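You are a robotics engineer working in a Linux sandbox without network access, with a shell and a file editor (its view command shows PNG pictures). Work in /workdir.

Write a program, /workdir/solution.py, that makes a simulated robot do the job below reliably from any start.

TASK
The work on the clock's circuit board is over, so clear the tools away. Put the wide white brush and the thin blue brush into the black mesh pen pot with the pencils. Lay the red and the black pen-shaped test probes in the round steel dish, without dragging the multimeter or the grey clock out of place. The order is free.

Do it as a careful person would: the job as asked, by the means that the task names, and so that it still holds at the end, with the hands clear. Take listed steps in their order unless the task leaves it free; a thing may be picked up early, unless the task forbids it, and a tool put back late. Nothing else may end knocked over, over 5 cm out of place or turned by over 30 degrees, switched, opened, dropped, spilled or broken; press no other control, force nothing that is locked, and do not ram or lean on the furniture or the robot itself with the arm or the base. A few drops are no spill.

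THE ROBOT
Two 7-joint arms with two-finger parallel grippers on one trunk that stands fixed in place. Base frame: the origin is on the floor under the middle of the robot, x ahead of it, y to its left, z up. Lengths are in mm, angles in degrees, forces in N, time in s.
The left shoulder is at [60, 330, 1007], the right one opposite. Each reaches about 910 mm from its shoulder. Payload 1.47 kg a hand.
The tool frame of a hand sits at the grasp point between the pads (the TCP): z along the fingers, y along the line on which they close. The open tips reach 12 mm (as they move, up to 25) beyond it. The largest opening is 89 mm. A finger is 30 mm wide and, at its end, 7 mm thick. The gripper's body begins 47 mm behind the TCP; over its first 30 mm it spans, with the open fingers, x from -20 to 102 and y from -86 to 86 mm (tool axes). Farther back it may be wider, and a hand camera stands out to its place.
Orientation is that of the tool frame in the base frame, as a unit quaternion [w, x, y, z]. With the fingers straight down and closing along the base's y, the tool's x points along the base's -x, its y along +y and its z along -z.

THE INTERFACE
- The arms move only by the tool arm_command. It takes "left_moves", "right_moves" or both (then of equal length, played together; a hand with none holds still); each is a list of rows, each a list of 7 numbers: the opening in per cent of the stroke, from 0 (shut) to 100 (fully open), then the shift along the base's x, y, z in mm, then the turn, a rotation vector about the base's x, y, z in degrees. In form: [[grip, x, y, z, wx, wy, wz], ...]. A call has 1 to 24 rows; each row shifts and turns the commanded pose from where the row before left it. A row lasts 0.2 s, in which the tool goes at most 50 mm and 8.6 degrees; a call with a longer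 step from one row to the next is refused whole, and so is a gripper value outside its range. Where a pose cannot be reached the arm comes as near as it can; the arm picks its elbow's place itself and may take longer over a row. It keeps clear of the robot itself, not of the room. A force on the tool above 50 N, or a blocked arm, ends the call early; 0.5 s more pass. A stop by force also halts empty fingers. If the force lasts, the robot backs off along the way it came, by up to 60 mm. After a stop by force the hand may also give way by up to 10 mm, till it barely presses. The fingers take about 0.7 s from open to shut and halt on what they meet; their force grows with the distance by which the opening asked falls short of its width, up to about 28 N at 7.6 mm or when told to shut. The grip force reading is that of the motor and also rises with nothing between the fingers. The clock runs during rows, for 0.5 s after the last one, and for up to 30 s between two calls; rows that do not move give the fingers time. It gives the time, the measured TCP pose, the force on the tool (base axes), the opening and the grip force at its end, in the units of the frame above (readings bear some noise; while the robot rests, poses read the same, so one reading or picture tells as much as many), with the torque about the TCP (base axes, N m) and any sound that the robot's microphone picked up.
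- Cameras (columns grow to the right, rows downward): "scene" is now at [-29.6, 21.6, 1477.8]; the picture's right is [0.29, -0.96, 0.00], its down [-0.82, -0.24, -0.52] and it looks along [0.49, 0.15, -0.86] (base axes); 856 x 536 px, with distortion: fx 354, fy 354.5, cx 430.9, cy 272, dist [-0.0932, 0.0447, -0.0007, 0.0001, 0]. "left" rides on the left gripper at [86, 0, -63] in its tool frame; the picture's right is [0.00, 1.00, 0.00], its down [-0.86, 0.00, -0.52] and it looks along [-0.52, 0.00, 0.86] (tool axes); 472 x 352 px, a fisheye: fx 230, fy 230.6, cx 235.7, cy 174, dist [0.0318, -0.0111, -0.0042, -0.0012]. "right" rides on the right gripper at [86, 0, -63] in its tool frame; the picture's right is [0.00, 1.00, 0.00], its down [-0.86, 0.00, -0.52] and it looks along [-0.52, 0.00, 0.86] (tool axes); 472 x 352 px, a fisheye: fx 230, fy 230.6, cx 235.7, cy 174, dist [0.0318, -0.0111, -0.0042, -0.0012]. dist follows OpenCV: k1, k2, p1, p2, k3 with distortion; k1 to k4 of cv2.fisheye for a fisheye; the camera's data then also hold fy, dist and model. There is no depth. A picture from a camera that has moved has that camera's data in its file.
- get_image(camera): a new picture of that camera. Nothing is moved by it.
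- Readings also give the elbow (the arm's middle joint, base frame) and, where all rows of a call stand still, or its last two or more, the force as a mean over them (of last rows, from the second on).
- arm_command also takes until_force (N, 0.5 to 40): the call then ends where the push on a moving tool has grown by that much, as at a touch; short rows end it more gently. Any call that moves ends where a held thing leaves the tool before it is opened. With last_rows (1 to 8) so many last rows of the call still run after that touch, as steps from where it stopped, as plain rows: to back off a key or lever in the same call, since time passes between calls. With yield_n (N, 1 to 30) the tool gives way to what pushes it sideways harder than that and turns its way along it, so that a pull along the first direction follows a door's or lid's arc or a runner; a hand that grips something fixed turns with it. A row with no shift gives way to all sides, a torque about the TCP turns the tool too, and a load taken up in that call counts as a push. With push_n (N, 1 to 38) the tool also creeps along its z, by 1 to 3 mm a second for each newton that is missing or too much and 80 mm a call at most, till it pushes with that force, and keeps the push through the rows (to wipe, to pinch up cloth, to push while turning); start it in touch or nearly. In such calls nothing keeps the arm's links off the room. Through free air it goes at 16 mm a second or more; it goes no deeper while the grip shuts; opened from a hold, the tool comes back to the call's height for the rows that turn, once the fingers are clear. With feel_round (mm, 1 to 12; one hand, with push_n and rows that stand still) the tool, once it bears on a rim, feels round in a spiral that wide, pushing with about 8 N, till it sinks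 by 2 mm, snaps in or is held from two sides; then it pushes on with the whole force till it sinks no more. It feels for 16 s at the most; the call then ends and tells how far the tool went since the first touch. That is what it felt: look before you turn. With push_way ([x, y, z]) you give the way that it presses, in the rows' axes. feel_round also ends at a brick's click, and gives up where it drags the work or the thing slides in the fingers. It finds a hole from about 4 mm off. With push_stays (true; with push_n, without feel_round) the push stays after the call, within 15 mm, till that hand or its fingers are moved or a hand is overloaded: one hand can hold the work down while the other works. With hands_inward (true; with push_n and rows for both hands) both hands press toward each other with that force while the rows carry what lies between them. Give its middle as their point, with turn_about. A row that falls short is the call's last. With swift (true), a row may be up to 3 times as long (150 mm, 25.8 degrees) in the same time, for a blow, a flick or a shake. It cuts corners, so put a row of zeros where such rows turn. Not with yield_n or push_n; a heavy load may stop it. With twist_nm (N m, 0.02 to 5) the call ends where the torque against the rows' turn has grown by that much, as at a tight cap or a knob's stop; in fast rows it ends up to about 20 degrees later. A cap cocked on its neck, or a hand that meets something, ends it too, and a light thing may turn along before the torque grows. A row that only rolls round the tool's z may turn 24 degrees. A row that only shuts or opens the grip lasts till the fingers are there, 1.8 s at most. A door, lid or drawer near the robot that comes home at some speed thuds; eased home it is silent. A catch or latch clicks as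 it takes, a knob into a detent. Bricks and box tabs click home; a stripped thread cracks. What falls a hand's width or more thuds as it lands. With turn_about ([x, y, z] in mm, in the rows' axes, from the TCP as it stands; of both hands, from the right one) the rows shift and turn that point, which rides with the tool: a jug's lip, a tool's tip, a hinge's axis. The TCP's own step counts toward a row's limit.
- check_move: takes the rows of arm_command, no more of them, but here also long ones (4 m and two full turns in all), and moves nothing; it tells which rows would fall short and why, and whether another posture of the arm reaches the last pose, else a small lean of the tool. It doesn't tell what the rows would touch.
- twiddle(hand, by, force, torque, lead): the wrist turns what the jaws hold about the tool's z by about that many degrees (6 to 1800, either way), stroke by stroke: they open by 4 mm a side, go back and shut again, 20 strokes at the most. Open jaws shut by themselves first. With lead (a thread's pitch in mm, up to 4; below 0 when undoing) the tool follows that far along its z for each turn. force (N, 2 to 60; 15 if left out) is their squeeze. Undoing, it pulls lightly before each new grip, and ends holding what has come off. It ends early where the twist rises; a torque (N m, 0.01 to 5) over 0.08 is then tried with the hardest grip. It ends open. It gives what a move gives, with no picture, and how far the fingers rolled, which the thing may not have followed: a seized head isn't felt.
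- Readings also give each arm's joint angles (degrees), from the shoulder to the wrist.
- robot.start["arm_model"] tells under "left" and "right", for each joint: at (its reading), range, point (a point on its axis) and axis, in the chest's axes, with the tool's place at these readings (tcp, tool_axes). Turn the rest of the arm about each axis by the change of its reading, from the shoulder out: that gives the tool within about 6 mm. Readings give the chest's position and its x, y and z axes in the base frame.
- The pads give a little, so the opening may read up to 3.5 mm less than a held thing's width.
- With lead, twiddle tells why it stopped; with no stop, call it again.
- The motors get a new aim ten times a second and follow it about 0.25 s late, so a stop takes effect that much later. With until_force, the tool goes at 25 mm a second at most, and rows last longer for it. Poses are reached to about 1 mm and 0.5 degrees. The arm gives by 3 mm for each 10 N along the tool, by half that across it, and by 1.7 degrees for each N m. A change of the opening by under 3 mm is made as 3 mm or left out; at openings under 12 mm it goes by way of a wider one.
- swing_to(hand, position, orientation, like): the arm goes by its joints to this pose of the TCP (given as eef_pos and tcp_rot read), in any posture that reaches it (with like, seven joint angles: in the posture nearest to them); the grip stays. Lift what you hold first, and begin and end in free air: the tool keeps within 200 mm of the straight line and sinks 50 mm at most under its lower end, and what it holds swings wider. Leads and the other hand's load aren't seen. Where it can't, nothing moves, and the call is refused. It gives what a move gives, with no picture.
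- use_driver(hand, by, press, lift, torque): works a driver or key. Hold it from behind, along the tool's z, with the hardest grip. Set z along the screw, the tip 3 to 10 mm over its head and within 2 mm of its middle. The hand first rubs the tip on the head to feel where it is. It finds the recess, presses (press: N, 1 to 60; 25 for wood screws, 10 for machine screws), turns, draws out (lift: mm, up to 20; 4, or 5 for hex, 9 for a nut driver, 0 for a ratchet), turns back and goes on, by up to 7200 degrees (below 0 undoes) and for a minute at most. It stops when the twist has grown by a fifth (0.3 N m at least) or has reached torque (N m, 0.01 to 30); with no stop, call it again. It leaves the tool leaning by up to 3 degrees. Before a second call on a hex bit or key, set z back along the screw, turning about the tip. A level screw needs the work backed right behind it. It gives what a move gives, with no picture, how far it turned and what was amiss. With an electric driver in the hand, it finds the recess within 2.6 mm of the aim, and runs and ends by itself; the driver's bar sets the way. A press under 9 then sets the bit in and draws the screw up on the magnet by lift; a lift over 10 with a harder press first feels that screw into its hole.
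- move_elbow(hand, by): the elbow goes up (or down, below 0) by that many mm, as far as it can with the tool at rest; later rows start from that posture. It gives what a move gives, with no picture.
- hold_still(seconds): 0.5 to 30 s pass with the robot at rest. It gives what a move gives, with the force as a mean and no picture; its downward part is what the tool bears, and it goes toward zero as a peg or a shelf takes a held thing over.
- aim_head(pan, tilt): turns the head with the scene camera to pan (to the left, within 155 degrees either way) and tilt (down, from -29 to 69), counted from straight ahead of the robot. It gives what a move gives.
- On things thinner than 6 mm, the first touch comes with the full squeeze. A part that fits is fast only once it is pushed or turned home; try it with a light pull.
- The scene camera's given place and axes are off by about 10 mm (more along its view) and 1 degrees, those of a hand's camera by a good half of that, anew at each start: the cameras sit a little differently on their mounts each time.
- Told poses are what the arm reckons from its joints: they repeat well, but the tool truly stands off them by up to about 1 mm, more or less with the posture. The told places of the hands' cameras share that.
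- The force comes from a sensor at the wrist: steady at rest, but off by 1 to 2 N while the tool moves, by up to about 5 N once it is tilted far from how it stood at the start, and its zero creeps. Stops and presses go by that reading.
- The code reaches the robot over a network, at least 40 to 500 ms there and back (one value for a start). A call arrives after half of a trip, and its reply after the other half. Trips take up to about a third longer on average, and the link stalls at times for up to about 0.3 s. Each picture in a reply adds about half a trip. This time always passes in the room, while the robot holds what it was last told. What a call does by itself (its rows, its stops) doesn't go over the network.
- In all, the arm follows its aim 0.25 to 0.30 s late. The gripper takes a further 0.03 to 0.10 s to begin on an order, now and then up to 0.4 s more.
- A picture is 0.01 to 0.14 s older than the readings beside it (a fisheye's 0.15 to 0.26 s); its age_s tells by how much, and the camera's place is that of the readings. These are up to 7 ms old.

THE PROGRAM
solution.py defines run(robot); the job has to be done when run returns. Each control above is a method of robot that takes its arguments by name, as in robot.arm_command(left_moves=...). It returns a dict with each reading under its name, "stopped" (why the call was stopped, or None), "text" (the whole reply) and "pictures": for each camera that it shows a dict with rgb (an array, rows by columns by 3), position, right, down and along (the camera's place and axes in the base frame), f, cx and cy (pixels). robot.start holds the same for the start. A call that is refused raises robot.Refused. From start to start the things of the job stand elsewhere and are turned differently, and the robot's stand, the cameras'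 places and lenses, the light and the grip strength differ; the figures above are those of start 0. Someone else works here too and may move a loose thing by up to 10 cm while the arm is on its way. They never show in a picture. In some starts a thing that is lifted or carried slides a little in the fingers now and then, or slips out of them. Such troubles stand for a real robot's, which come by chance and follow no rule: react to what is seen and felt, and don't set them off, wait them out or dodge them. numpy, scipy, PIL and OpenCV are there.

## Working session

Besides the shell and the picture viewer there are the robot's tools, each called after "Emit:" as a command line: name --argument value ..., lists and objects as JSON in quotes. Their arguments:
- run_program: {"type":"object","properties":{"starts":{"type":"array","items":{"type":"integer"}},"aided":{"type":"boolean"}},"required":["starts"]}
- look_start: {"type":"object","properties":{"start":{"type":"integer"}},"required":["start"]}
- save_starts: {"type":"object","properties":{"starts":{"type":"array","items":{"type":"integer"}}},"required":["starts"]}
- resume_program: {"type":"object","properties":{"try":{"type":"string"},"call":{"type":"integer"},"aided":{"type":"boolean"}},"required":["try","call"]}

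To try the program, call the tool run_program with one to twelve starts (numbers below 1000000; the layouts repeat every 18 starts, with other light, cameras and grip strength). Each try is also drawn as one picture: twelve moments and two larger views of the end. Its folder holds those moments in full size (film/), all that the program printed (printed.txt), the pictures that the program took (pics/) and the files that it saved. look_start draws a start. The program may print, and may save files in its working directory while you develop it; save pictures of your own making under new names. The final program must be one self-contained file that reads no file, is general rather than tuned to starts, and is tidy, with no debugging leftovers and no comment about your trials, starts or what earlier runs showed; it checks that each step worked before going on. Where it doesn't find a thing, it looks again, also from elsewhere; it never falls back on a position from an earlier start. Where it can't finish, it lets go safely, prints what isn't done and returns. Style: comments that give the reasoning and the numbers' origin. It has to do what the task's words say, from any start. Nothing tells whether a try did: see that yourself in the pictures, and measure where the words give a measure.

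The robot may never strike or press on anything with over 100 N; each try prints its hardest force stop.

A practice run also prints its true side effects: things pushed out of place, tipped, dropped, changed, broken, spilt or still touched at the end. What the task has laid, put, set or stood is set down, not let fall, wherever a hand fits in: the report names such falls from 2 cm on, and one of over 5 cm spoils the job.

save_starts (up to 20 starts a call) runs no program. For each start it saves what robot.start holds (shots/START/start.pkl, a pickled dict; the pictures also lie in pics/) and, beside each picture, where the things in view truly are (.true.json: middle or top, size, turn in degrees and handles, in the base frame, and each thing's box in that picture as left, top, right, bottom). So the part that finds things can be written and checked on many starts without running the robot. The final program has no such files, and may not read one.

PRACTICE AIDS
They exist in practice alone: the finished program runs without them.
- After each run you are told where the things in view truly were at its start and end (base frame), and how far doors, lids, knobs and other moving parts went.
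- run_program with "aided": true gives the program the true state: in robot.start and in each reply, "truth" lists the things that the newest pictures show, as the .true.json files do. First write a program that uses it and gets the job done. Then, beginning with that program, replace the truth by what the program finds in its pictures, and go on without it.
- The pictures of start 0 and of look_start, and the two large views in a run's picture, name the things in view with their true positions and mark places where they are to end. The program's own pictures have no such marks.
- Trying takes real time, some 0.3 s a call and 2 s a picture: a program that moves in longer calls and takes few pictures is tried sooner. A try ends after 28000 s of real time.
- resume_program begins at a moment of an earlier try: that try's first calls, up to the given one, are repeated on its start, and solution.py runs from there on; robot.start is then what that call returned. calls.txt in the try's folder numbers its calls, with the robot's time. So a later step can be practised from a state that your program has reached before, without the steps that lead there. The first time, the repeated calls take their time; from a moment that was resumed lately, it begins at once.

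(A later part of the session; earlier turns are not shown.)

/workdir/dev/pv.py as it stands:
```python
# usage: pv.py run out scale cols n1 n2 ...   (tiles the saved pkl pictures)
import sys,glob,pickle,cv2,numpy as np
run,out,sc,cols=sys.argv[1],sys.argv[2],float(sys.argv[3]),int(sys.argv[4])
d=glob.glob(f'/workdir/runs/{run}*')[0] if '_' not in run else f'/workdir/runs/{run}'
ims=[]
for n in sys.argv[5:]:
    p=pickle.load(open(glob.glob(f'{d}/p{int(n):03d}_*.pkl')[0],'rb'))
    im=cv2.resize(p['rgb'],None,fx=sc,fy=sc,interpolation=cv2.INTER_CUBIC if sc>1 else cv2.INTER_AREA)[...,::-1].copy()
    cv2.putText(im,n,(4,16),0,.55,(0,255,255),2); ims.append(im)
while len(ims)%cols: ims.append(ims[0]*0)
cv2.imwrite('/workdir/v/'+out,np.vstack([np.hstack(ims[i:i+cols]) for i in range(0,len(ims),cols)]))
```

Emit:
run_program --starts '[1,2,3,4,5,6]' --aided true

```text
start 1: the program ran to its end; ended at 531 s after 299 calls; force stops 0; side effects: none; picture: runs/009_start1/film.png
truly, at the start (base frame, mm): flat brush middle [629.0, 106.0, 774.0], turned 171.0 degrees; pen pot middle [550.0, -164.0, 802.0], turned 103.0 degrees; fine brush middle [589.0, -87.0, 756.0], turned 0.0 degrees; test probe middle [607.0, 271.0, 759.0], turned -88.0 degrees; steel parts dish middle [580.0, 460.0, 774.0], turned -90.0 degrees; test probe middle [656.0, 350.0, 759.0], turned -90.0 degrees; multimeter middle [500.0, 233.0, 766.0], turned -16.0 degrees; alarm clock middle [655.0, 196.0, 772.0], turned -95.0 degrees; short pencil middle [543.0, -153.0, 823.0], turned 103.0 degrees; short pencil middle [557.0, -175.0, 823.0], turned 103.0 degrees; computer mouse middle [597.0, 11.0, 773.0], turned -91.0 degrees; menu mouse button middle [635.0, -6.0,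 775.0], slid to -0.0 (shut 0.0, open 1.0); main mouse button middle [636.0, 26.0, 775.0], slid to -0.0 (shut 0.0, open 1.0); test lead plug middle [494.0, 181.0, 787.0], turned -16.0 degrees; range dial middle [499.0, 229.0, 783.0], turned to 135.0 degrees (shut 0.0, open 270.0); test lead plug middle [498.0, 194.0, 787.0], turned -16.0 degrees
truly, at the end (base frame, mm): flat brush middle [559.0, -147.0, 835.0], turned 107.0 degrees; pen pot middle [550.0, -164.0, 802.0], turned 103.0 degrees; fine brush middle [534.0, -178.0, 830.0], turned -115.0 degrees; test probe middle [577.0, 473.0, 774.0], turned 33.0 degrees; steel parts dish middle [580.0, 460.0, 774.0], turned -90.0 degrees; test probe middle [588.0, 453.0, 773.0], turned 28.0 degrees; multimeter middle [500.0, 233.0, 766.0], turned -16.0 degrees; alarm clock middle [655.0, 196.0, 772.0], turned -95.0 degrees; short pencil middle [554.0, -175.0, 822.0], turned 99.0 degrees; short pencil middle [544.0, -153.0, 822.0], turned 78.0 degrees; range dial middle [499.0, 229.0, 783.0], turned to 135.0 degrees (shut 0.0, open 270.0); test lead plug middle [498.0, 194.0, 787.0], turned -16.0 degrees; test lead plug middle [494.0, 181.0, 787.0], turned -16.0 degrees; test lead middle [487.0, 232.0, 735.0]; travel adaptor middle [499.0, 686.0, 798.0], turned -90.0 degrees; plastic jug middle [684.0, -413.0, 818.0], turned -10.0 degrees
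truly, parts that move: menu mouse button slides from 0 (shut) to 1 (open) mm: -0 at the start, -0 to -0 on the way, -0 at the end; main mouse button slides from 0 (shut) to 1 (open) mm: -0 at the start, -0 to -0 on the way, -0 at the end; range dial turns from 0 (shut) to 270 (open) degrees: 135 at the start, 135 to 135 on the way, 135 at the end; keypad enter key slides from 0 (shut) to 4 (open) mm: -0 at the start, -0 to -0 on the way, -0 at the end; keypad period key slides from 0 (shut) to 4 (open) mm: -0 at the start, -0 to -0 on the way, -0 at the end; keypad three key slides from 0 (shut) to 4 (open) mm: -0 at the start, -0 to -0 on the way, -0 at the end; scroll wheel turns from 0 (shut) to 360 (open) degrees: -0 at the start, -0 to -0 on the way, -0 at the end; keypad plus key slides from 0 (shut) to 4 (open) mm: -0 at the start, -0 to -0 on the way, -0 at the end
404 Setback: the pot is not where it was.

start 2: the program ran to its end; ended at 1476 s after 795 calls; force stops 0; side effects: flat brush is still touched; picture: runs/009_start2/film.png
truly, at the start (base frame, mm): flat brush middle [579.0, 106.0, 774.0], turned 171.0 degrees; pen pot middle [521.0, -211.0, 802.0], turned -20.0 degrees; fine brush middle [629.0, -206.0, 756.0], turned -99.0 degrees; test probe middle [557.0, 271.0, 759.0], turned -88.0 degrees; steel parts dish middle [530.0, 460.0, 774.0], turned -90.0 degrees; test probe middle [673.0, 510.0, 759.0], turned -69.0 degrees; multimeter middle [443.0, 220.0, 766.0], turned 7.0 degrees; alarm clock middle [605.0, 196.0, 772.0], turned -95.0 degrees; range dial middle [444.0, 216.0, 783.0], turned to 135.0 degrees (shut 0.0, open 270.0); test lead plug middle [456.0, 183.0, 787.0], turned 7.0 degrees; test lead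 plug middle [457.0, 169.0, 787.0], turned 7.0 degrees; test lead middle [514.0, 299.0, 760.0]; short pencil middle [508.0, -211.0, 823.0], turned -20.0 degrees; ribbon cable middle [567.0, 196.0, 777.0], its own corners [[564.0, 204.0, 762.0], [564.0, 187.0, 762.0], [577.0, 187.0, 788.0], [578.0, 204.0, 788.0]], 53% lying open; short pencil middle [534.0, -211.0, 823.0], turned -20.0 degrees; clock circuit board middle [549.0, 189.0, 757.0], turned -90.0 degrees
truly, at the end (base frame, mm): flat brush middle [531.0, -187.0, 846.0], turned 9.0 degrees; pen pot middle [521.0, -211.0, 802.0], turned -20.0 degrees; fine brush middle [661.0, -160.0, 756.0], turned -60.0 degrees; test probe middle [539.0, 448.0, 777.0], turned 31.0 degrees; steel parts dish middle [530.0, 460.0, 774.0], turned -90.0 degrees; test probe middle [530.0, 472.0, 772.0], turned 30.0 degrees; multimeter middle [443.0, 220.0, 766.0], turned 7.0 degrees; alarm clock middle [605.0, 196.0, 772.0], turned -95.0 degrees; short pencil middle [534.0, -212.0, 822.0], turned -19.0 degrees; short pencil middle [508.0, -210.0, 822.0], turned -19.0 degrees; menu mouse button middle [585.0, -6.0, 775.0], slid to -0.0 (shut 0.0, open 1.0); computer mouse middle [547.0, 11.0, 773.0], turned -91.0 degrees; main mouse button middle [586.0, 26.0, 775.0], slid to -0.0 (shut 0.0, open 1.0); keypad enter key middle [668.0, -13.0, 782.0], slid to -0.0 (shut 0.0, open 4.0); keypad period key middle [659.0, 6.0, 782.0], slid to -0.0 (shut 0.0, open 4.0); keypad plus key middle [706.0, -14.0, 782.0], slid to -0.0 (shut 0.0, open 4.0)
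truly, parts that move: range dial turns from 0 (shut) to 270 (open) degrees: 135 at the start, 135 to 135 on the way, 135 at the end; menu mouse button slides from 0 (shut) to 1 (open) mm: -0 at the start, -0 to -0 on the way, -0 at the end; keypad enter key slides from 0 (shut) to 4 (open) mm: -0 at the start, -0 to -0 on the way, -0 at the end; main mouse button slides from 0 (shut) to 1 (open) mm: -0 at the start, -0 to -0 on the way, -0 at the end; keypad period key slides from 0 (shut) to 4 (open) mm: -0 at the start, -0 to -0 on the way, -0 at the end; keypad three key slides from 0 (shut) to 4 (open) mm: -0 at the start, -0 to -0 on the way, -0 at the end; scroll wheel turns from 0 (shut) to 360 (open) degrees: -0 at the start, -0 to -0 on the way, -0 at the end; keypad plus key slides from 0 (shut) to 4 (open) mm: -0 at the start, -0 to -0 on the way, -0 at the end
286 Setback: the pot is not where it was.
296 the blue brush slipped out of the fingers
349 Setback: the pot is not where it was.
416 Setback: the pot is not where it was.
481 Setback: the pot is not where it was.
547 Setback: the pot is not where it was.
610 Setback: the pot is not where it was.
675 Setback: the pot is not where it was.
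740 Setback: the pot is not where it was.
809 Setback: the pot is not where it was.
879 Setback: the pot is not where it was.
952 Setback: the pot is not where it was.
1030 Setback: the pot is not where it was.
1101 Setback: the pot is not where it was.
1173 Setback: the pot is not where it was.
1246 Setback: the pot is not where it was.
1320 Setback: the pot is not where it was.
1392 Setback: the pot is not where it was.
1467 Setback: the pot is not where it was.
1467 no way to put the white brush in its place
1476 Setback: no clear way for the right arm.
1476 Not done: the blue brush is not in the pot.
1476 Not done: the white brush is not in the pot.

start 3: the program ran to its end; ended at 766 s after 379 calls; force stops 0; side effects: none; picture: runs/009_start3/film.png
truly, at the start (base frame, mm): flat brush middle [679.0, 106.0, 774.0], turned 171.0 degrees; pen pot middle [639.0, -107.0, 802.0], turned -155.0 degrees; fine brush middle [552.0, -109.0, 756.0], turned -90.0 degrees; test probe middle [657.0, 271.0, 759.0], turned -88.0 degrees; steel parts dish middle [630.0, 460.0, 774.0], turned -90.0 degrees; test probe middle [705.0, 350.0, 759.0], turned -90.0 degrees; multimeter middle [566.0, 317.0, 766.0], turned -105.0 degrees; alarm clock middle [705.0, 196.0, 772.0], turned -95.0 degrees; short pencil middle [630.0, -116.0, 823.0], turned -155.0 degrees; short pencil middle [648.0, -98.0, 823.0], turned -155.0 degrees; computer mouse middle [647.0, 11.0, 773.0], turned -91.0 degrees; menu mouse button middle [685.0, -6.0, 775.0], slid to -0.0 (shut 0.0, open 1.0); main mouse button middle [686.0, 26.0, 775.0], slid to -0.0 (shut 0.0, open 1.0); keypad period key middle [759.0, 6.0, 782.0], slid to -0.0 (shut 0.0, open 4.0); keypad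 zero key middle [760.0, 35.0, 782.0], slid to -0.0 (shut 0.0, open 4.0); keypad enter key middle [768.0, -13.0, 782.0], slid to -0.0 (shut 0.0, open 4.0)
truly, at the end (base frame, mm): flat brush middle [612.0, -112.0, 845.0], turned -116.0 degrees; pen pot middle [640.0, -107.0, 802.0], turned -155.0 degrees; fine brush middle [629.0, -87.0, 831.0], turned 137.0 degrees; test probe middle [639.0, 450.0, 776.0], turned 24.0 degrees; steel parts dish middle [630.0, 460.0, 774.0], turned -90.0 degrees; test probe middle [641.0, 479.0, 784.0], turned 31.0 degrees; multimeter middle [566.0, 317.0, 766.0], turned -105.0 degrees; alarm clock middle [705.0, 196.0, 772.0], turned -95.0 degrees; test lead plug middle [514.0, 322.0, 787.0], turned -105.0 degrees; test lead plug middle [527.0, 319.0, 787.0], turned -105.0 degrees; range dial middle [562.0, 318.0, 783.0], turned to 135.0 degrees (shut 0.0, open 270.0); test lead middle [596.0, 431.0, 759.0]; short pencil middle [631.0, -116.0, 822.0], turned -159.0 degrees; travel adaptor middle [549.0, 686.0, 798.0], turned -90.0 degrees; test lead middle [505.0, 390.0, 658.0]; short pencil middle [650.0, -100.0, 822.0], turned -148.0 degrees
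truly, parts that move: menu mouse button slides from 0 (shut) to 1 (open) mm: -0 at the start, -0 to -0 on the way, -0 at the end; main mouse button slides from 0 (shut) to 1 (open) mm: -0 at the start, -0 to -0 on the way, -0 at the end; keypad period key slides from 0 (shut) to 4 (open) mm: -0 at the start, -0 to -0 on the way, -0 at the end; keypad zero key slides from 0 (shut) to 4 (open) mm: -0 at the start, -0 to -0 on the way, -0 at the end; keypad enter key slides from 0 (shut) to 4 (open) mm: -0 at the start, -0 to -0 on the way, -0 at the end; keypad three key slides from 0 (shut) to 4 (open) mm: -0 at the start, -0 to -0 on the way, -0 at the end; scroll wheel turns from 0 (shut) to 360 (open) degrees: -0 at the start, -0 to -0 on the way, -0 at the end; range dial turns from 0 (shut) to 270 (open) degrees: 135 at the start, 135 to 135 on the way, 135 at the end
125 Setback: the black probe is not where it was.
180 Setback: the black probe slipped out of the fingers.
265 Setback: the black probe did not go into its place.
265 no way to put the black probe in its place
369 Setback: the red probe did not go into its place.

start 4: the program ran to its end; ended at 455 s after 251 calls; force stops 0; side effects: none; picture: runs/009_start4/film.png
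truly, at the start (base frame, mm): flat brush middle [679.0, 156.0, 774.0], turned 171.0 degrees; pen pot middle [582.0, -135.0, 802.0], turned 93.0 degrees; fine brush middle [639.0, -35.0, 756.0], turned 0.0 degrees; test probe middle [657.0, 321.0, 759.0], turned -88.0 degrees; steel parts dish middle [630.0, 510.0, 774.0], turned -90.0 degrees; test probe middle [706.0, 400.0, 759.0], turned -90.0 degrees; multimeter middle [569.0, 346.0, 766.0], turned 180.0 degrees; alarm clock middle [705.0, 246.0, 772.0], turned -95.0 degrees; short pencil middle [577.0, -123.0, 823.0], turned 93.0 degrees; short pencil middle [587.0, -147.0, 823.0], turned 93.0 degrees; computer mouse middle [647.0, 61.0, 773.0], turned -91.0 degrees; test lead plug middle [561.0, 384.0, 787.0], turned 180.0 degrees; test lead plug middle [561.0, 398.0, 787.0], turned 180.0 degrees; range dial middle [569.0, 350.0, 783.0], turned to 135.0 degrees (shut 0.0, open 270.0); menu mouse button middle [685.0, 44.0, 775.0], slid to -0.0 (shut 0.0, open 1.0)
truly, at the end (base frame, mm): flat brush middle [605.0, -135.0, 840.0], turned 20.0 degrees; pen pot middle [582.0, -135.0, 802.0], turned 93.0 degrees; fine brush middle [565.0, -146.0, 828.0], turned -102.0 degrees; test probe middle [627.0, 524.0, 775.0], turned 30.0 degrees; steel parts dish middle [630.0, 510.0, 774.0], turned -90.0 degrees; test probe middle [643.0, 498.0, 775.0], turned 30.0 degrees; multimeter middle [569.0, 346.0, 766.0], turned 180.0 degrees; alarm clock middle [705.0, 246.0, 772.0], turned -95.0 degrees; test lead plug middle [561.0, 398.0, 787.0], turned 180.0 degrees; test lead plug middle [561.0, 384.0, 787.0], turned 180.0 degrees; range dial middle [569.0, 350.0, 783.0], turned to 135.0 degrees (shut 0.0, open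 270.0); short pencil middle [579.0, -146.0, 822.0], turned 93.0 degrees; short pencil middle [575.0, -123.0, 822.0], turned 81.0 degrees; test lead middle [640.0, 467.0, 781.0]; test lead middle [508.0, 436.0, 679.0]; ribbon cable middle [667.0, 246.0, 777.0], its own corners [[664.0, 254.0, 762.0], [664.0, 237.0, 762.0], [677.0, 237.0, 788.0], [678.0, 254.0, 788.0]], 53% lying open
truly, parts that move: range dial turns from 0 (shut) to 270 (open) degrees: 135 at the start, 135 to 135 on the way, 135 at the end; menu mouse button slides from 0 (shut) to 1 (open) mm: -0 at the start, -0 to -0 on the way, -0 at the end; main mouse button slides from 0 (shut) to 1 (open) mm: -0 at the start, -0 to -0 on the way, -0 at the end; keypad enter key slides from 0 (shut) to 4 (open) mm: -0 at the start, -0 to -0 on the way, -0 at the end; keypad period key slides from 0 (shut) to 4 (open) mm: -0 at the start, -0 to -0 on the way, -0 at the end; keypad three key slides from 0 (shut) to 4 (open) mm: -0 at the start, -0 to -0 on the way, -0 at the end; scroll wheel turns from 0 (shut) to 360 (open) degrees: -0 at the start, -0 to -0 on the way, -0 at the end; keypad plus key slides from 0 (shut) to 4 (open) mm: -0 at the start, -0 to -0 on the way, -0 at the end
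422 Setback: the pot is not where it was.
422 no way to put the white brush in its place
431 Setback: no clear way for the right arm.
431 Setback: no clear way for the right arm.
431 Setback: no clear way for the right arm.
431 Setback: no clear way for the right arm.
431 Setback: no clear way for the right arm.
431 Setback: no clear way for the right arm.
431 Setback: no clear way for the right arm.
431 Setback: no clear way for the right arm.
455 Not done: the blue brush is not in the pot.

start 5: the program ran to its end; ended at 514 s after 278 calls; force stops 0; side effects: none; picture: runs/009_start5/film.png
truly, at the start (base frame, mm): flat brush middle [629.0, 156.0, 774.0], turned 171.0 degrees; pen pot middle [530.0, -116.0, 802.0], turned -169.0 degrees; fine brush middle [624.0, -205.0, 756.0], turned -8.0 degrees; test probe middle [583.0, 361.0, 760.0], turned 97.0 degrees; steel parts dish middle [580.0, 510.0, 774.0], turned -90.0 degrees; test probe middle [755.0, 530.0, 758.0], turned -174.0 degrees; multimeter middle [510.0, 316.0, 766.0], turned -1.0 degrees; alarm clock middle [655.0, 246.0, 772.0], turned -95.0 degrees; range dial middle [510.0, 312.0, 783.0], turned to 135.0 degrees (shut 0.0, open 270.0); test lead plug middle [518.0, 278.0, 787.0], turned -1.0 degrees; test lead plug middle [517.0, 264.0, 787.0], turned -1.0 degrees; short pencil middle [519.0, -123.0, 823.0], turned -169.0 degrees; short pencil middle [541.0, -110.0, 823.0], turned -169.0 degrees; test lead middle [475.0, 339.0, 687.0]; ribbon cable middle [617.0, 246.0, 777.0], its own corners [[614.0, 254.0, 762.0], [614.0, 237.0, 762.0], [627.0, 237.0, 788.0], [628.0, 254.0, 788.0]], 53% lying open; clock circuit board middle [599.0, 239.0, 757.0], turned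 -90.0 degrees
truly, at the end (base frame, mm): flat brush middle [537.0, -133.0, 846.0], turned 73.0 degrees; pen pot middle [531.0, -115.0, 802.0], turned -170.0 degrees; fine brush middle [513.0, -110.0, 827.0], turned -158.0 degrees; test probe middle [568.0, 528.0, 777.0], turned 39.0 degrees; steel parts dish middle [580.0, 509.0, 774.0], turned -91.0 degrees; test probe middle [592.0, 503.0, 775.0], turned 49.0 degrees; multimeter middle [510.0, 316.0, 766.0], turned -1.0 degrees; alarm clock middle [655.0, 246.0, 772.0], turned -95.0 degrees; range dial middle [510.0, 312.0, 783.0], turned to 135.0 degrees (shut 0.0, open 270.0); test lead plug middle [517.0, 278.0, 787.0], turned -1.0 degrees; test lead plug middle [517.0, 264.0, 787.0], turned -1.0 degrees; test lead middle [570.0, 388.0, 768.0]; short pencil middle [520.0, -122.0, 822.0], turned -171.0 degrees; short pencil middle [542.0, -111.0, 822.0], turned -165.0 degrees; ribbon cable middle [617.0, 246.0, 777.0], its own corners [[614.0, 254.0, 762.0], [614.0, 237.0, 762.0], [627.0, 237.0, 788.0], [628.0, 254.0, 788.0]], 53% lying open; plastic jug middle [684.0, -363.0, 818.0], turned -10.0 degrees
truly, parts that move: range dial turns from 0 (shut) to 270 (open) degrees: 135 at the start, 135 to 135 on the way, 135 at the end; menu mouse button slides from 0 (shut) to 1 (open) mm: -0 at the start, -0 to -0 on the way, -0 at the end; main mouse button slides from 0 (shut) to 1 (open) mm: -0 at the start, -0 to -0 on the way, -0 at the end; keypad enter key slides from 0 (shut) to 4 (open) mm: -0 at the start, -0 to -0 on the way, -0 at the end; keypad period key slides from 0 (shut) to 4 (open) mm: -0 at the start, -0 to -0 on the way, -0 at the end; keypad three key slides from 0 (shut) to 4 (open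) mm: -0 at the start, -0 to -0 on the way, -0 at the end; scroll wheel turns from 0 (shut) to 360 (open) degrees: -0 at the start, -0 to -0 on the way, -0 at the end; keypad plus key slides from 0 (shut) to 4 (open) mm: -0 at the start, -0 to -0 on the way, -0 at the end
155 Setback: the black probe did not go into its place.
155 no way to put the black probe in its place

start 6: the program ran to its end; ended at 906 s after 466 calls; force stops 1, the hardest at 50 N; side effects: none; picture: runs/009_start6/film.png
truly, at the start (base frame, mm): flat brush middle [679.0, 156.0, 774.0], turned 171.0 degrees; pen pot middle [668.0, -188.0, 802.0], turned -170.0 degrees; fine brush middle [631.0, -25.0, 756.0], turned -6.0 degrees; test probe middle [657.0, 321.0, 759.0], turned -88.0 degrees; steel parts dish middle [630.0, 510.0, 774.0], turned -90.0 degrees; test probe middle [707.0, 400.0, 758.0], turned -90.0 degrees; multimeter middle [568.0, 313.0, 766.0], turned -12.0 degrees; alarm clock middle [705.0, 246.0, 772.0], turned -95.0 degrees; test lead plug middle [565.0, 260.0, 787.0], turned -12.0 degrees; test lead plug middle [568.0, 274.0, 787.0], turned -12.0 degrees; range dial middle [567.0, 309.0, 783.0], turned to 135.0 degrees (shut 0.0, open 270.0); ribbon cable middle [667.0, 246.0, 777.0], its own corners [[664.0, 254.0, 762.0], [664.0, 237.0, 762.0], [677.0, 237.0, 788.0], [678.0, 254.0, 788.0]], 53% lying open; clock circuit board middle [649.0, 239.0, 757.0], turned -90.0 degrees; test lead middle [618.0, 400.0, 757.0]
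truly, at the end (base frame, mm): flat brush middle [681.0, -182.0, 835.0], turned -3.0 degrees; pen pot middle [668.0, -188.0, 802.0], turned -170.0 degrees; fine brush middle [666.0, -186.0, 853.0], turned -40.0 degrees; test probe middle [625.0, 522.0, 775.0], turned 30.0 degrees; steel parts dish middle [630.0, 510.0, 774.0], turned -90.0 degrees; test probe middle [640.0, 502.0, 774.0], turned 30.0 degrees; multimeter middle [568.0, 313.0, 766.0], turned -12.0 degrees; alarm clock middle [705.0, 246.0, 772.0], turned -95.0 degrees; range dial middle [567.0, 309.0, 783.0], turned to 135.0 degrees (shut 0.0, open 270.0); test lead plug middle [568.0, 274.0, 787.0], turned -12.0 degrees; test lead plug middle [565.0, 260.0, 787.0], turned -12.0 degrees; test lead middle [556.0, 416.0, 747.0]; short pencil middle [658.0, -196.0, 823.0], turned -174.0 degrees; short pencil middle [680.0, -186.0, 822.0], turned -160.0 degrees; test lead middle [503.0, 380.0, 657.0]; ribbon cable middle [667.0, 246.0, 777.0], its own corners [[664.0, 254.0, 762.0], [664.0, 237.0, 762.0], [677.0, 237.0, 788.0], [678.0, 254.0, 788.0]], 53% lying open
truly, parts that move: range dial turns from 0 (shut) to 270 (open) degrees: 135 at the start, 135 to 135 on the way, 135 at the end; menu mouse button slides from 0 (shut) to 1 (open) mm: -0 at the start, -0 to -0 on the way, -0 at the end; main mouse button slides from 0 (shut) to 1 (open) mm: -0 at the start, -0 to -0 on the way, -0 at the end; keypad enter key slides from 0 (shut) to 4 (open) mm: -0 at the start, -0 to -0 on the way, -0 at the end; keypad period key slides from 0 (shut) to 4 (open) mm: -0 at the start, -0 to -0 on the way, -0 at the end; scroll wheel turns from 0 (shut) to 360 (open) degrees: -0 at the start, -0 to -0 on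 the way, -0 at the end; keypad plus key slides from 0 (shut) to 4 (open) mm: -0 at the start, -0 to -0 on the way, -0 at the end; keypad zero key slides from 0 (shut) to 4 (open) mm: -0 at the start, -0 to -0 on the way, -0 at the end
298 Setback: the fingers missed the blue brush.
352 Setback: the pot is not where it was.
421 Setback: the pot is not where it was.
485 Setback: the blue brush slipped out of the fingers.
512 Setback: the blue brush is not where it was.
641 Setback: the pot is not where it was.
705 Setback: no way to take the white brush.
746 Setback: no way to take the white brush.
776 Setback: the blue brush is not where it was.
```

```bash
cd /workdir; for s in 1 2 3 4 5 6; do tail -1 runs/009_start$s/log.txt; done; grep -n "find_home pot False" -B4 runs/009_start[146]/log.txt | cut -c1-210 | sed 's/runs.009_//'; grep -n "find_home pot False" -B4 runs/009_start2/log.txt | head -18| cut -c1-210
```

```text
  531 END real 884
 1476 END real 2123
  766 END real 1334
  455 END real 863
  514 END real 861
  906 END real 1368
```

```bash
cd /workdir && grep -n "pot is not where" -B5 runs/009_start[146]/log.txt | grep -v PRINT | cut -c1-230 | sed 's/runs.009_//; s/.log.txt//'; grep -n "pot is not where" -B5 runs/009_start2/log.txt | head -14| cut -c1-230
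```

```text
start1-156-  393 find_home pot True [ 550.5 -162.2  753.3] sc 0.49 n2 yellow pencil [ 556.9 -170.7  820. ] [ 12 -58  81] sc 0.77 green pencil [ 535.  -150.4  823.8] [30 50 81] sc 0.48 (1s)
start1-157-  393   seen white brush [ 529.4 -150.5  991.1] [  0   0 100] sc 0.18 apart 2.2
start1-158-  393 see_in_hand [47.8  0.  17.5] [-100.    0.   -0.] world white brush [ 527.8 -150.7  992.1] [ -1   1 100] sc 0.00 (0s)
start1-159-  402 follow right [ 569.  -140.2 1039.2] q [ 51  36  -5  87 -71 110 -54] gap 25.9 F [1.8, 2.0, -1.0]   (6s)
start1-160-  403 look p049 right cam [545.  -81.8 959.8] flat b[574, -157, 991]y-26t89 (2s)
--
start4-162-  410 find_home pot True [ 583.4 -133.6  753. ] sc 0.55 n2 yellow pencil [ 587.6 -144.   819.7] [  1 -57  82] sc 0.78 green pencil [ 565.3 -119.1  821.5] [35 48 80] sc 0.41 (1s)
start4-163-  410   seen white brush [ 557.9 -136.4  986.5] [ -1  -2 100] sc 0.24 apart 2.9
start4-164-  410 see_in_hand [47.7 -0.5 32.8] [-99.  -2. -13.] world white brush [ 557.9 -136.4  986.5] [ -1  -2 100] sc 0.00 (0s)
start4-165-  420 follow right [ 600.1 -108.8 1042.6] q [ 50  43  -5  71 -67 108 -62] gap 26.2 F [-1.2, -2.7, 5.3]   (5s)
start4-166-  421 look p051 right cam [576.6 -36.6 966.7] flat b[608, -135, 994]y62t91 (2s)
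--
start6-131-  342 jaws right [676.6 -26.6 781.5] q [26 56  0 62  0 60 32] gap 6.0 F [0.2, -1.6, 4.9] stopped in row 1 (right hand): the force on the tool passed its limit at 50 N (the readings are from after the st
start6-132-  344 follow right [676.3 -25.1 865. ] q [26 51  0 57  0 70 32] gap 5.2 F [-0.3, 0.1, -0.3]   (4s)
start6-133-  344 pick_up held [-50.6   0.   25.6] [100.   0.   1.] (29s)
start6-134-  350 follow right [ 667.7 -111.3 1032.1] q [ 68  56 -43  75 -60  84 112] gap 5.2 F [-1.2, 0.3, -0.6]   (8s)
start6-135-  351 look p040 right cam [ 631.8  -40.3 1109.6] fine b[678, -137, 989]y76t94 (4s)
--
start6-160-  408 jaws right [668.3 -32.7 779.7] q [26 53  0 67  0 58 -4] gap 4.8 F [0.0, 0.2, 0.5]   (2s)
start6-161-  410 follow right [667.4 -32.9 863.8] q [26 48  0 63  0 68 -4] gap 4.8 F [0.1, 0.1, -0.5]   (3s)
start6-162-  410 pick_up held [-54.1   0.   24.3] [100.   0.   0.] (24s)
start6-163-  418 follow right [ 670.5 -112.5 1036.3] q [ 70  58 -48  74 -56  82 110] gap 4.8 F [-0.9, 0.4, -0.5]   (11s)
start6-164-  419 look p046 right cam [ 635.   -40.9 1114.2] fine b[681, -139, 988]y76t93 (2s)
--
start6-240-  617 find_home pot True [ 678.1 -173.4  752.3] sc 0.34 n2 yellow pencil [ 652.4 -168.1  827.9] [-18  40  90] sc 0.40 green pencil [ 683.3 -153.2  823.1] [-8 55 83] sc 0.51 (1s)
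start6-241-  617   seen white brush [ 663.5 -158.6  990.1] [ -1   0 100] sc 0.29 apart 2.9
start6-242-  617 see_in_hand [45.8  1.8 34.6] [-96.  -4. -26.] world white brush [ 663.5 -158.6  990.1] [ -1   0 100] sc 0.00 (0s)
start6-243-  638 follow right [ 655.6 -200.  1044. ] q [ -4  34  52  93 -91 101 -58] gap 26.4 F [-0.9, -0.1, -0.7]   (21s)
start6-244-  640 look p070 right cam [ 610.8 -114.9  987.5] flat b[668, -215, 991]y-93t85 (2s)
109-  276 jaws right [ 621.7 -268.6  780.9] q [  5  34   0 101   2  48 -76] gap 5.6 F [0.1, 0.0, 3.7]   (2s)
110-  278 follow right [ 620.9 -268.3  864.6] q [  5  26   0  97   1  59 -75] gap 5.6 F [-0.1, -0.3, 0.3]   (4s)
111-  278 pick_up held [61.6  0.  25.9] [-100.    0.   -1.] (26s)
112-  284 follow right [ 566.1 -175.3 1048.1] q [ 41  29   4  93 -73 109 -59] gap 5.6 F [0.2, -3.0, -1.0]   (8s)
113-  285 look p035 right cam [ 530.7 -115.9  962. ] fine b[564, -209, 985]y41t102 (2s)
114:  286 PRINT Setback: the pot is not where it was.
--
136-  339 jaws right [ 666.1 -244.4  778.7] q [   6   40    2   91   -1   48 -123] gap 5.2 F [-0.4, 0.1, 0.3]   (2s)
137-  341 follow right [ 665.9 -244.7  864.1] q [   5   33    2   88   -1   58 -123] gap 5.2 F [-0.2, -0.1, 0.1]   (3s)
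138-  341 pick_up held [54.  0. 23.] [-100.    0.   -0.] (28s)
139-  347 follow right [ 545.7 -158.  1038.7] q [ 49  32  -1  95 -72 112 -54] gap 5.2 F [0.8, -2.8, -1.7]   (9s)
140-  348 look p041 right cam [ 517.5 -106.1  945.4] fine b[550, -182, 984]y43t88 (3s)
141:  349 PRINT Setback: the pot is not where it was.
--
```

```bash
cd /workdir && cat > dev/lg.sh <<'E'
#!/bin/bash
# lg.sh run from to [width]
awk -v a=$2 -v b=$3 '$1+0>=a && $1+0<=b' /workdir/runs/$1/log.txt | grep -v "look p.*\]  (" | sed -E 's/ \([0-9]+s\)$//; s/ +/ /g; s/\[ /[/g; s/stopped in row [0-9]+ \((left|right) hand\)://; s/yellow pencil.*//; s/ q \[[^]]*\]//' | cut -c1-${4:-170}
E
chmod +x dev/lg.sh; dev/lg.sh 009_start3 100 400 | grep -v "follow\|find_home dish\|swing"
```

```text
 111 find_stick black probe [706.4 354. 758.4] [0 -100 0] sc 0.73 home False
 111 choose_grip left dish cost 43 grip 22 s -28 [707.5 381.8 780.9] z [-7. 14. -99.] x [1. 99. 14.]
 121 jaws left [682.1 389.6 963.6] gap 22.0 F [-0.1, 0.2, -0.3] 
 125 seen black probe [707.2 366.1 758.4] [4 -100 0] sc 0.79 apart 12.4
 125 pick_up SETBACK the black probe is not where it was
 125 PRINT Setback: the black probe is not where it was.
 145 find_stick black probe [706.1 352.3 758.4] [0 -100 0] sc 0.75 home False
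 145 choose_grip left dish cost 51 grip 27 s -29 [707.2 381.2 780.1] z [-7. 7. -100.] x [0. 100. 7.]
 155 jaws left [682.1 392.3 962.8] gap 21.7 F [0.1, 0.1, -0.3] 
 159 seen black probe [707. 350.7 758.4] [5 -100 0] sc 0.86 apart 3.9
 164 feel to [706.7 379.6 800.1] left [706.7 378.2 799.7] gap 21.7 F [0.1, -0.1, -0.6] 
 166 seen black probe [704.4 351.8 758.4] [3 -100 0] sc 0.71 apart 3.7
 169 feel to [704.6 380.7 786.1] left [704.3 380.5 786.3] gap 21.7 F [0.5, 0.0, 0.4] 
 170 feel to [704.6 380.7 774.1] left [705. 380.9 783.7] gap 21.7 F [0.2, 0.0, 0.3]  the force on the tool c
 178 jaws left [704.7 380.5 787.2] gap 6.5 F [0.1, -0.5, 2.2] 
 180 pick_up SETBACK the black probe slipped out of the fingers
 180 PRINT Setback: the black probe slipped out of the fingers.
 188 look p021 left cam [739. 238. 1033.9] test p[655, 271, 759]y-89t13 test p[699, 329, 758]y-120t22
 200 find_stick black probe [706.3 340.8 758.4] [-50 -86 0] sc 0.71 home False
 200 choose_grip left dish cost 13 grip 4 s -13 [711.8 352.5 780.1] z [10. 3. -100.] x [-50. -86. -7.]
 209 jaws left [681.8 390.4 963. ] gap 21.7 F [0.5, 0.2, -0.6] 
 215 seen black probe [704.7 339.4 758.4] [-50 -87 0] sc 0.91 apart 2.4
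 220 feel to [710.1 351.2 800.1] left [709.9 351.2 800.2] gap 21.7 F [0.5, -0.3, -0.4] 
 221 seen black probe [707.4 342.8 758.4] [-52 -85 0] sc 0.56 apart 4.9
 224 feel to [713.2 354.4 786.1] left [713.1 355. 785.2] gap 21.7 F [0.4, -0.2, -0.4] 
 226 feel to [713.2 354.4 774.1] left [713. 355.1 780.2] gap 22.0 F [0.1, -0.2, 0.3]  the forc
 229 jaws left [712.8 354.7 781. ] gap 8.7 F [0.5, -0.4, -0.6] 
 231 pick_up held [14.5 0. 21.7] [100. 0. -7.]
 242 look p026 left cam [714.8 486.2 918.6] test p[656, 271, 759]y-88t8 test p[653, 455, 833]y30t26
 247 look p027 left cam [715.3 487.6 917.3] test p[653, 457, 832]y30t26
 252 look p028 left cam [713.6 487.3 917.7] test p[652, 456, 832]y30t26
 259 feel to [626.4 440.8 807.1] left [626. 440.4 817.9] gap 8.4 F [0.4, 0.0, -0.7]  the force on th
 259 lower False cost 5 z [-6. -3. -100.] x [86. 50. -7.] off [-0.4 -0.4 22.8] black probe [637.2 446.7 795.2] [87 50 0] sc 0.00
 265 look p029 left cam [700.3 511.1 916.7] test p[638, 480, 832]y30t26
 265 PRINT Setback: the black probe did not go into its place.
 265 PRINT no way to put the black probe in its place
 269 feel to [612.5 465.2 752.9] left [612.3 464.9 819.8] gap 8.4 F [0.1, -0.3, -0.3]  the force on th
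 270 jaws left [612.6 465.1 819.8] gap 21.7 F [0.6, -0.1, -0.5] 
 278 look p030 left cam [680.3 366.6 1033.9] test p[641, 481, 784]y31t27
 290 find_stick black probe [639.7 479.9 782. ] [83 46 30] sc 0.87 home True
 309 find_stick red probe [657.1 271.5 758.4] [3 -100 0] sc 0.89 home False
 309 choose_grip left dish cost 57 grip 41 s -20 [657.5 291.7 780.9] z [-6. -14. -99.] x [4. -99. 14.]
 320 jaws left [658.8 295.4 967.4] gap 22.0 F [0.5, -0.1, -0.4] 
 325 seen red probe [656.4 272. 758.4] [3 -100 0] sc 0.96 apart 1.0
 330 feel to [656.9 292.2 800.9] left [656.7 292.3 800.8] gap 22.0 F [0.3, 0.1, -0.2] 
 332 seen red probe [656.1 273.3 758.4] [2 -100 0] sc 0.97 apart 1.4
 335 feel to [656.7 293.5 786.9] left [657.1 293.6 787.1] gap 22.0 F [0.4, 0.1, -0.4] 
 337 feel to [656.7 293.5 774.9] left [657.3 293.5 781.2] gap 21.7 F [0.0, -0.3, 0.3]  the force on th
 340 jaws left [656.3 293.6 782.2] gap 8.7 F [0.4, 0.1, -0.6] 
 342 pick_up held [16.8 0. 26.4] [99. 0. 14.]
 352 look p038 left cam [690.8 485.3 938.2] test p[642, 449, 833]y39t12
 358 look p039 left cam [690.7 486.6 937.7] test p[641, 450, 833]y39t12
 363 look p040 left cam [689.8 485.1 938.1] test p[640, 450, 833]y39t13
 369 PRINT Setback: the red probe did not go into its place.
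 377 feel to [582.4 219.8 794.2] left [581.6 219.7 793.4] gap 8.7 F [0.3, -0.2, -0.2] 
 379 feel to [582.4 219.8 770.2] left [581.7 219.3 782.1] gap 8.7 F [0.3, -0.1, -0.1]  the force on th
 379 lower True cost 54 z [12. 7. -99.] x [86. 49. 14.] off [-0.7 -0.5 -0.1] red probe [599.4 229.4 758.3] [87 50 0] sc 0.00
 381 jaws left [581.7 219.3 782.1] gap 21.7 F [0.2, -0.2, -0.2] 
 389 look p042 left cam [699.1 377.1 1033.9] test p[602, 230, 759]y28t26
```

```bash
cd /workdir && python dev/pv.py 009_start3 a.png 1 3 13 15 20 21 25 26 30 31 40
```

```text
(no output)
```

View /workdir/v/a.png

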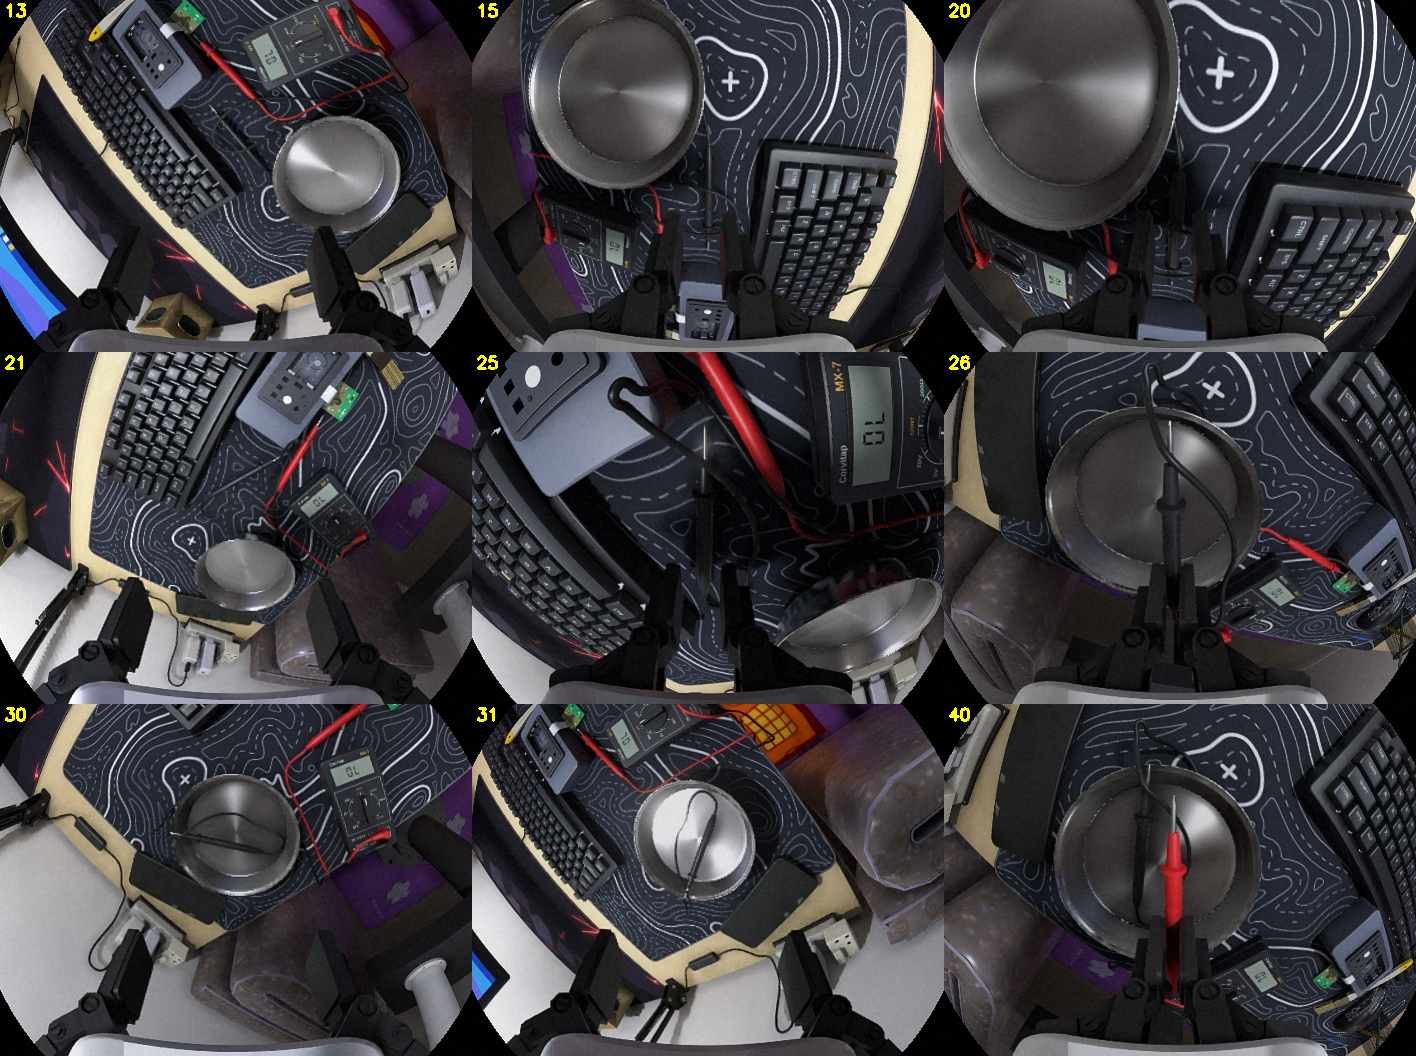

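```bash
cd /workdir && dev/lg.sh 009_start5 100 165 | grep -v "follow\|find_home dish\|swing"; echo; dev/lg.sh 009_start6 262 345 | grep -v "swing"; echo; dev/lg.sh 009_start2 260 298 | grep -v "swing"
```

```text
 106 find_stick black probe [758.9 530.3 758.6] [-99 -11 0] sc 0.72 home False
 106 choose_grip left dish cost 18 grip 3 s 0 [758.7 530.3 779.9] z [14. 1. -99.] x [98. 11. 14.]
 113 jaws left [731.8 558.6 964.8] gap 21.8 F [-0.1, 0.3, -0.1] 
 116 seen black probe [755.4 529.9 758.6] [-99 -12 0] sc 0.97 apart 3.6
 121 feel to [755.2 529.9 799.9] left [754.8 529.9 800.2] gap 21.8 F [-0.1, 0.3, -0.2] 
 122 seen black probe [754.9 529.7 758.6] [-99 -11 0] sc 1.05 apart 0.6
 125 feel to [754.7 529.7 785.9] left [754.1 529.7 785.5] gap 21.8 F [-0.2, 0.3, 0.0] 
 126 feel to [754.7 529.7 773.9] left [754.3 529.8 779.9] gap 22.1 F [0.0, 0.0, 0.4]  the force on the
 129 jaws left [754.5 528.8 780.8] gap 8.5 F [-0.1, 0.1, -0.1] 
 131 pick_up held [-2.5 0. 22.1] [-99. 0. -14.]
 141 look p017 left cam [545.7 445.8 934. ] test p[592, 504, 833]y50t22
 146 look p018 left cam [544.6 444.4 933.4] test p[592, 502, 832]y50t22
 150 look p019 left cam [543.6 445.7 933.9] test p[592, 502, 832]y50t21
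 155 look p020 left cam [543.9 443. 933.6] test p[591, 501, 832]y50t22
 155 PRINT Setback: the black probe did not go into its place.
 155 PRINT no way to put the black probe in its place
 160 feel to [591.1 501.1 753.1] left [591.4 501.8 803.1] gap 8.5 F [0.5, 0.9, -0.3]  the forc
 161 jaws left [591.1 501.2 804. ] gap 21.8 F [0.0, -0.2, -0.6] 

 273 find_home pot True [668.1 -185.9 752.3] sc 0.39 n3 
 273 find_stick blue brush [631.8 -24.4 755.3] [99 -11 0] sc 0.84 home False
 273 choose_grip right pot cost 13 grip 0 s 54 [685.5 -30.1 777.3] z [0. 0. -100.] x [-99. 11. 0.]
 280 jaws right [604.4 -4.1 965.5] gap 18.8 F [0.0, 0.2, 0.1] 
 284 seen blue brush [631.7 -23.7 755.3] [99 -10 0] sc 0.95 apart 1.0
 285 follow right [685.3 -30. 862. ] gap 18.8 F [0.2, -0.2, -0.1] 
 288 feel to [685.4 -29.2 797.3] right [685.8 -28.1 796.8] gap 18.8 F [0.1, 0.1, 0.1] 
 290 seen blue brush [632.8 -23.8 755.3] [99 -12 0] sc 0.98 apart 1.8
 291 follow right [685.9 -30.2 797.1] gap 18.8 F [0.0, 0.1, 0.0] 
 292 feel to [686.5 -30.2 783.3] right [686.4 -29.8 783.4] gap 18.8 F [0.0, 0.2, 0.4] 
 294 feel to [686.5 -30.2 771.3] right [686.6 -30.4 778.5] gap 18.8 F [0.0, 0.2, 0.5]  the for
 295 follow right [686.6 -30.2 778.5] gap 18.8 F [0.0, -0.1, 0.2] 
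 297 jaws right [687. -30.6 782.8] gap 0.0 F [-0.2, 0.0, 1.5]  the held thing left the tool; the commanded pose is now the measured one 
 298 jaws right [687.1 -30.6 782.8] gap 18.8 F [0.0, -0.1, -0.3] 
 298 pick_up SETBACK the fingers missed the blue brush
 298 PRINT Setback: the fingers missed the blue brush.
 308 look p035 right cam [704.7 -106.9 1035.2] fine b[631, -21, 756]y-6t30
 319 find_home pot True [667.9 -186.9 752.3] sc 0.43 n3 
 319 find_stick blue brush [630. -20.3 755.3] [99 -11 0] sc 0.84 home False
 319 choose_grip right pot cost 14 grip 0 s 50 [679.7 -25.9 777.3] z [0. 0. -100.] x [99. -11. 0.]
 326 jaws right [588.6 0.2 961.9] gap 19.2 F [-0.1, 0.1, -0.3] 
 329 seen blue brush [628.7 -20.4 755.3] [99 -11 0] sc 0.96 apart 1.3
 331 follow right [678.6 -26.3 862.3] gap 19.2 F [-0.1, 0.1, -0.1] 
 334 feel to [678.4 -26. 797.3] right [678.4 -26. 797. ] gap 19.2 F [0.1, 0.1, 0.3] 
 335 seen blue brush [626.6 -20.5 755.3] [99 -11 0] sc 0.97 apart 2.1
 337 follow right [676.7 -26.2 797.6] gap 19.2 F [0.1, 0.1, -0.1] 
 338 feel to [676.3 -26. 783.3] right [675.9 -25.6 782.9] gap 19.2 F [0.0, 0.0, 0.2] 
 340 feel to [676.3 -26. 771.3] right [676.4 -25.4 778.3] gap 19.2 F [-0.2, 0.0, 0.7]  the force on the too
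 341 follow right [676.4 -25.3 778.3] gap 19.2 F [-0.2, 0.2, 0.4] 
 342 jaws right [676.6 -26.6 781.5] gap 6.0 F [0.2, -1.6, 4.9]  the force on the tool passed its limit at 50 N (the readings are from after the stop); the commanded pose 
 344 follow right [676.3 -25.1 865. ] gap 5.2 F [-0.3, 0.1, -0.3] 
 344 pick_up held [-50.6 0. 25.6] [100. 0. 1.]

 262 jaws right [624.7 -183.1 967.4] gap 18.9 F [-0.3, -0.1, 0.1] 
 264 seen blue brush [629.1 -207.2 755.7] [-16 -99 0] sc 0.98 apart 1.5
 265 follow right [619.8 -268.4 864.1] gap 18.9 F [0.0, -0.5, 0.0] 
 269 feel to [620.2 -268.6 798.8] right [619.7 -268.1 797.3] gap 18.9 F [-0.4, -0.2, 0.0] 
 270 seen blue brush [629.3 -207.1 755.7] [-16 -99 0] sc 1.00 apart 0.3
 271 follow right [620.5 -268.6 797.6] gap 18.9 F [-0.4, -0.3, 0.3] 
 272 feel to [620.4 -268.5 784.8] right [620.5 -269. 784.9] gap 18.9 F [-0.2, -0.4, 0.0] 
 274 feel to [620.4 -268.5 772.8] right [620.7 -268.9 779.2] gap 18.9 F [-0.7, -0.3, 1.0]  the force
 275 follow right [620.7 -268.9 779.2] gap 18.9 F [-0.7, -0.2, 0.8] 
 276 jaws right [621.7 -268.6 780.9] gap 5.6 F [0.1, 0.0, 3.7] 
 278 follow right [620.9 -268.3 864.6] gap 5.6 F [-0.1, -0.3, 0.3] 
 278 pick_up held [61.6 0. 25.9] [-100. 0. -1.]
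 284 follow right [566.1 -175.3 1048.1] gap 5.6 F [0.2, -3.0, -1.0] 
 285 look p035 right cam [530.7 -115.9 962. ] fine b[564, -209, 985]y41t102
 286 PRINT Setback: the pot is not where it was.
 294 follow right [691. -233.5 851.3] gap 5.6 F [0.1, -0.2, 0.3] 
 296 feel SETBACK the blue brush slipped out of the fingers
 296 lower SETBACK the blue brush slipped out of the fingers
 296 PRINT the blue brush slipped out of the fingers
```

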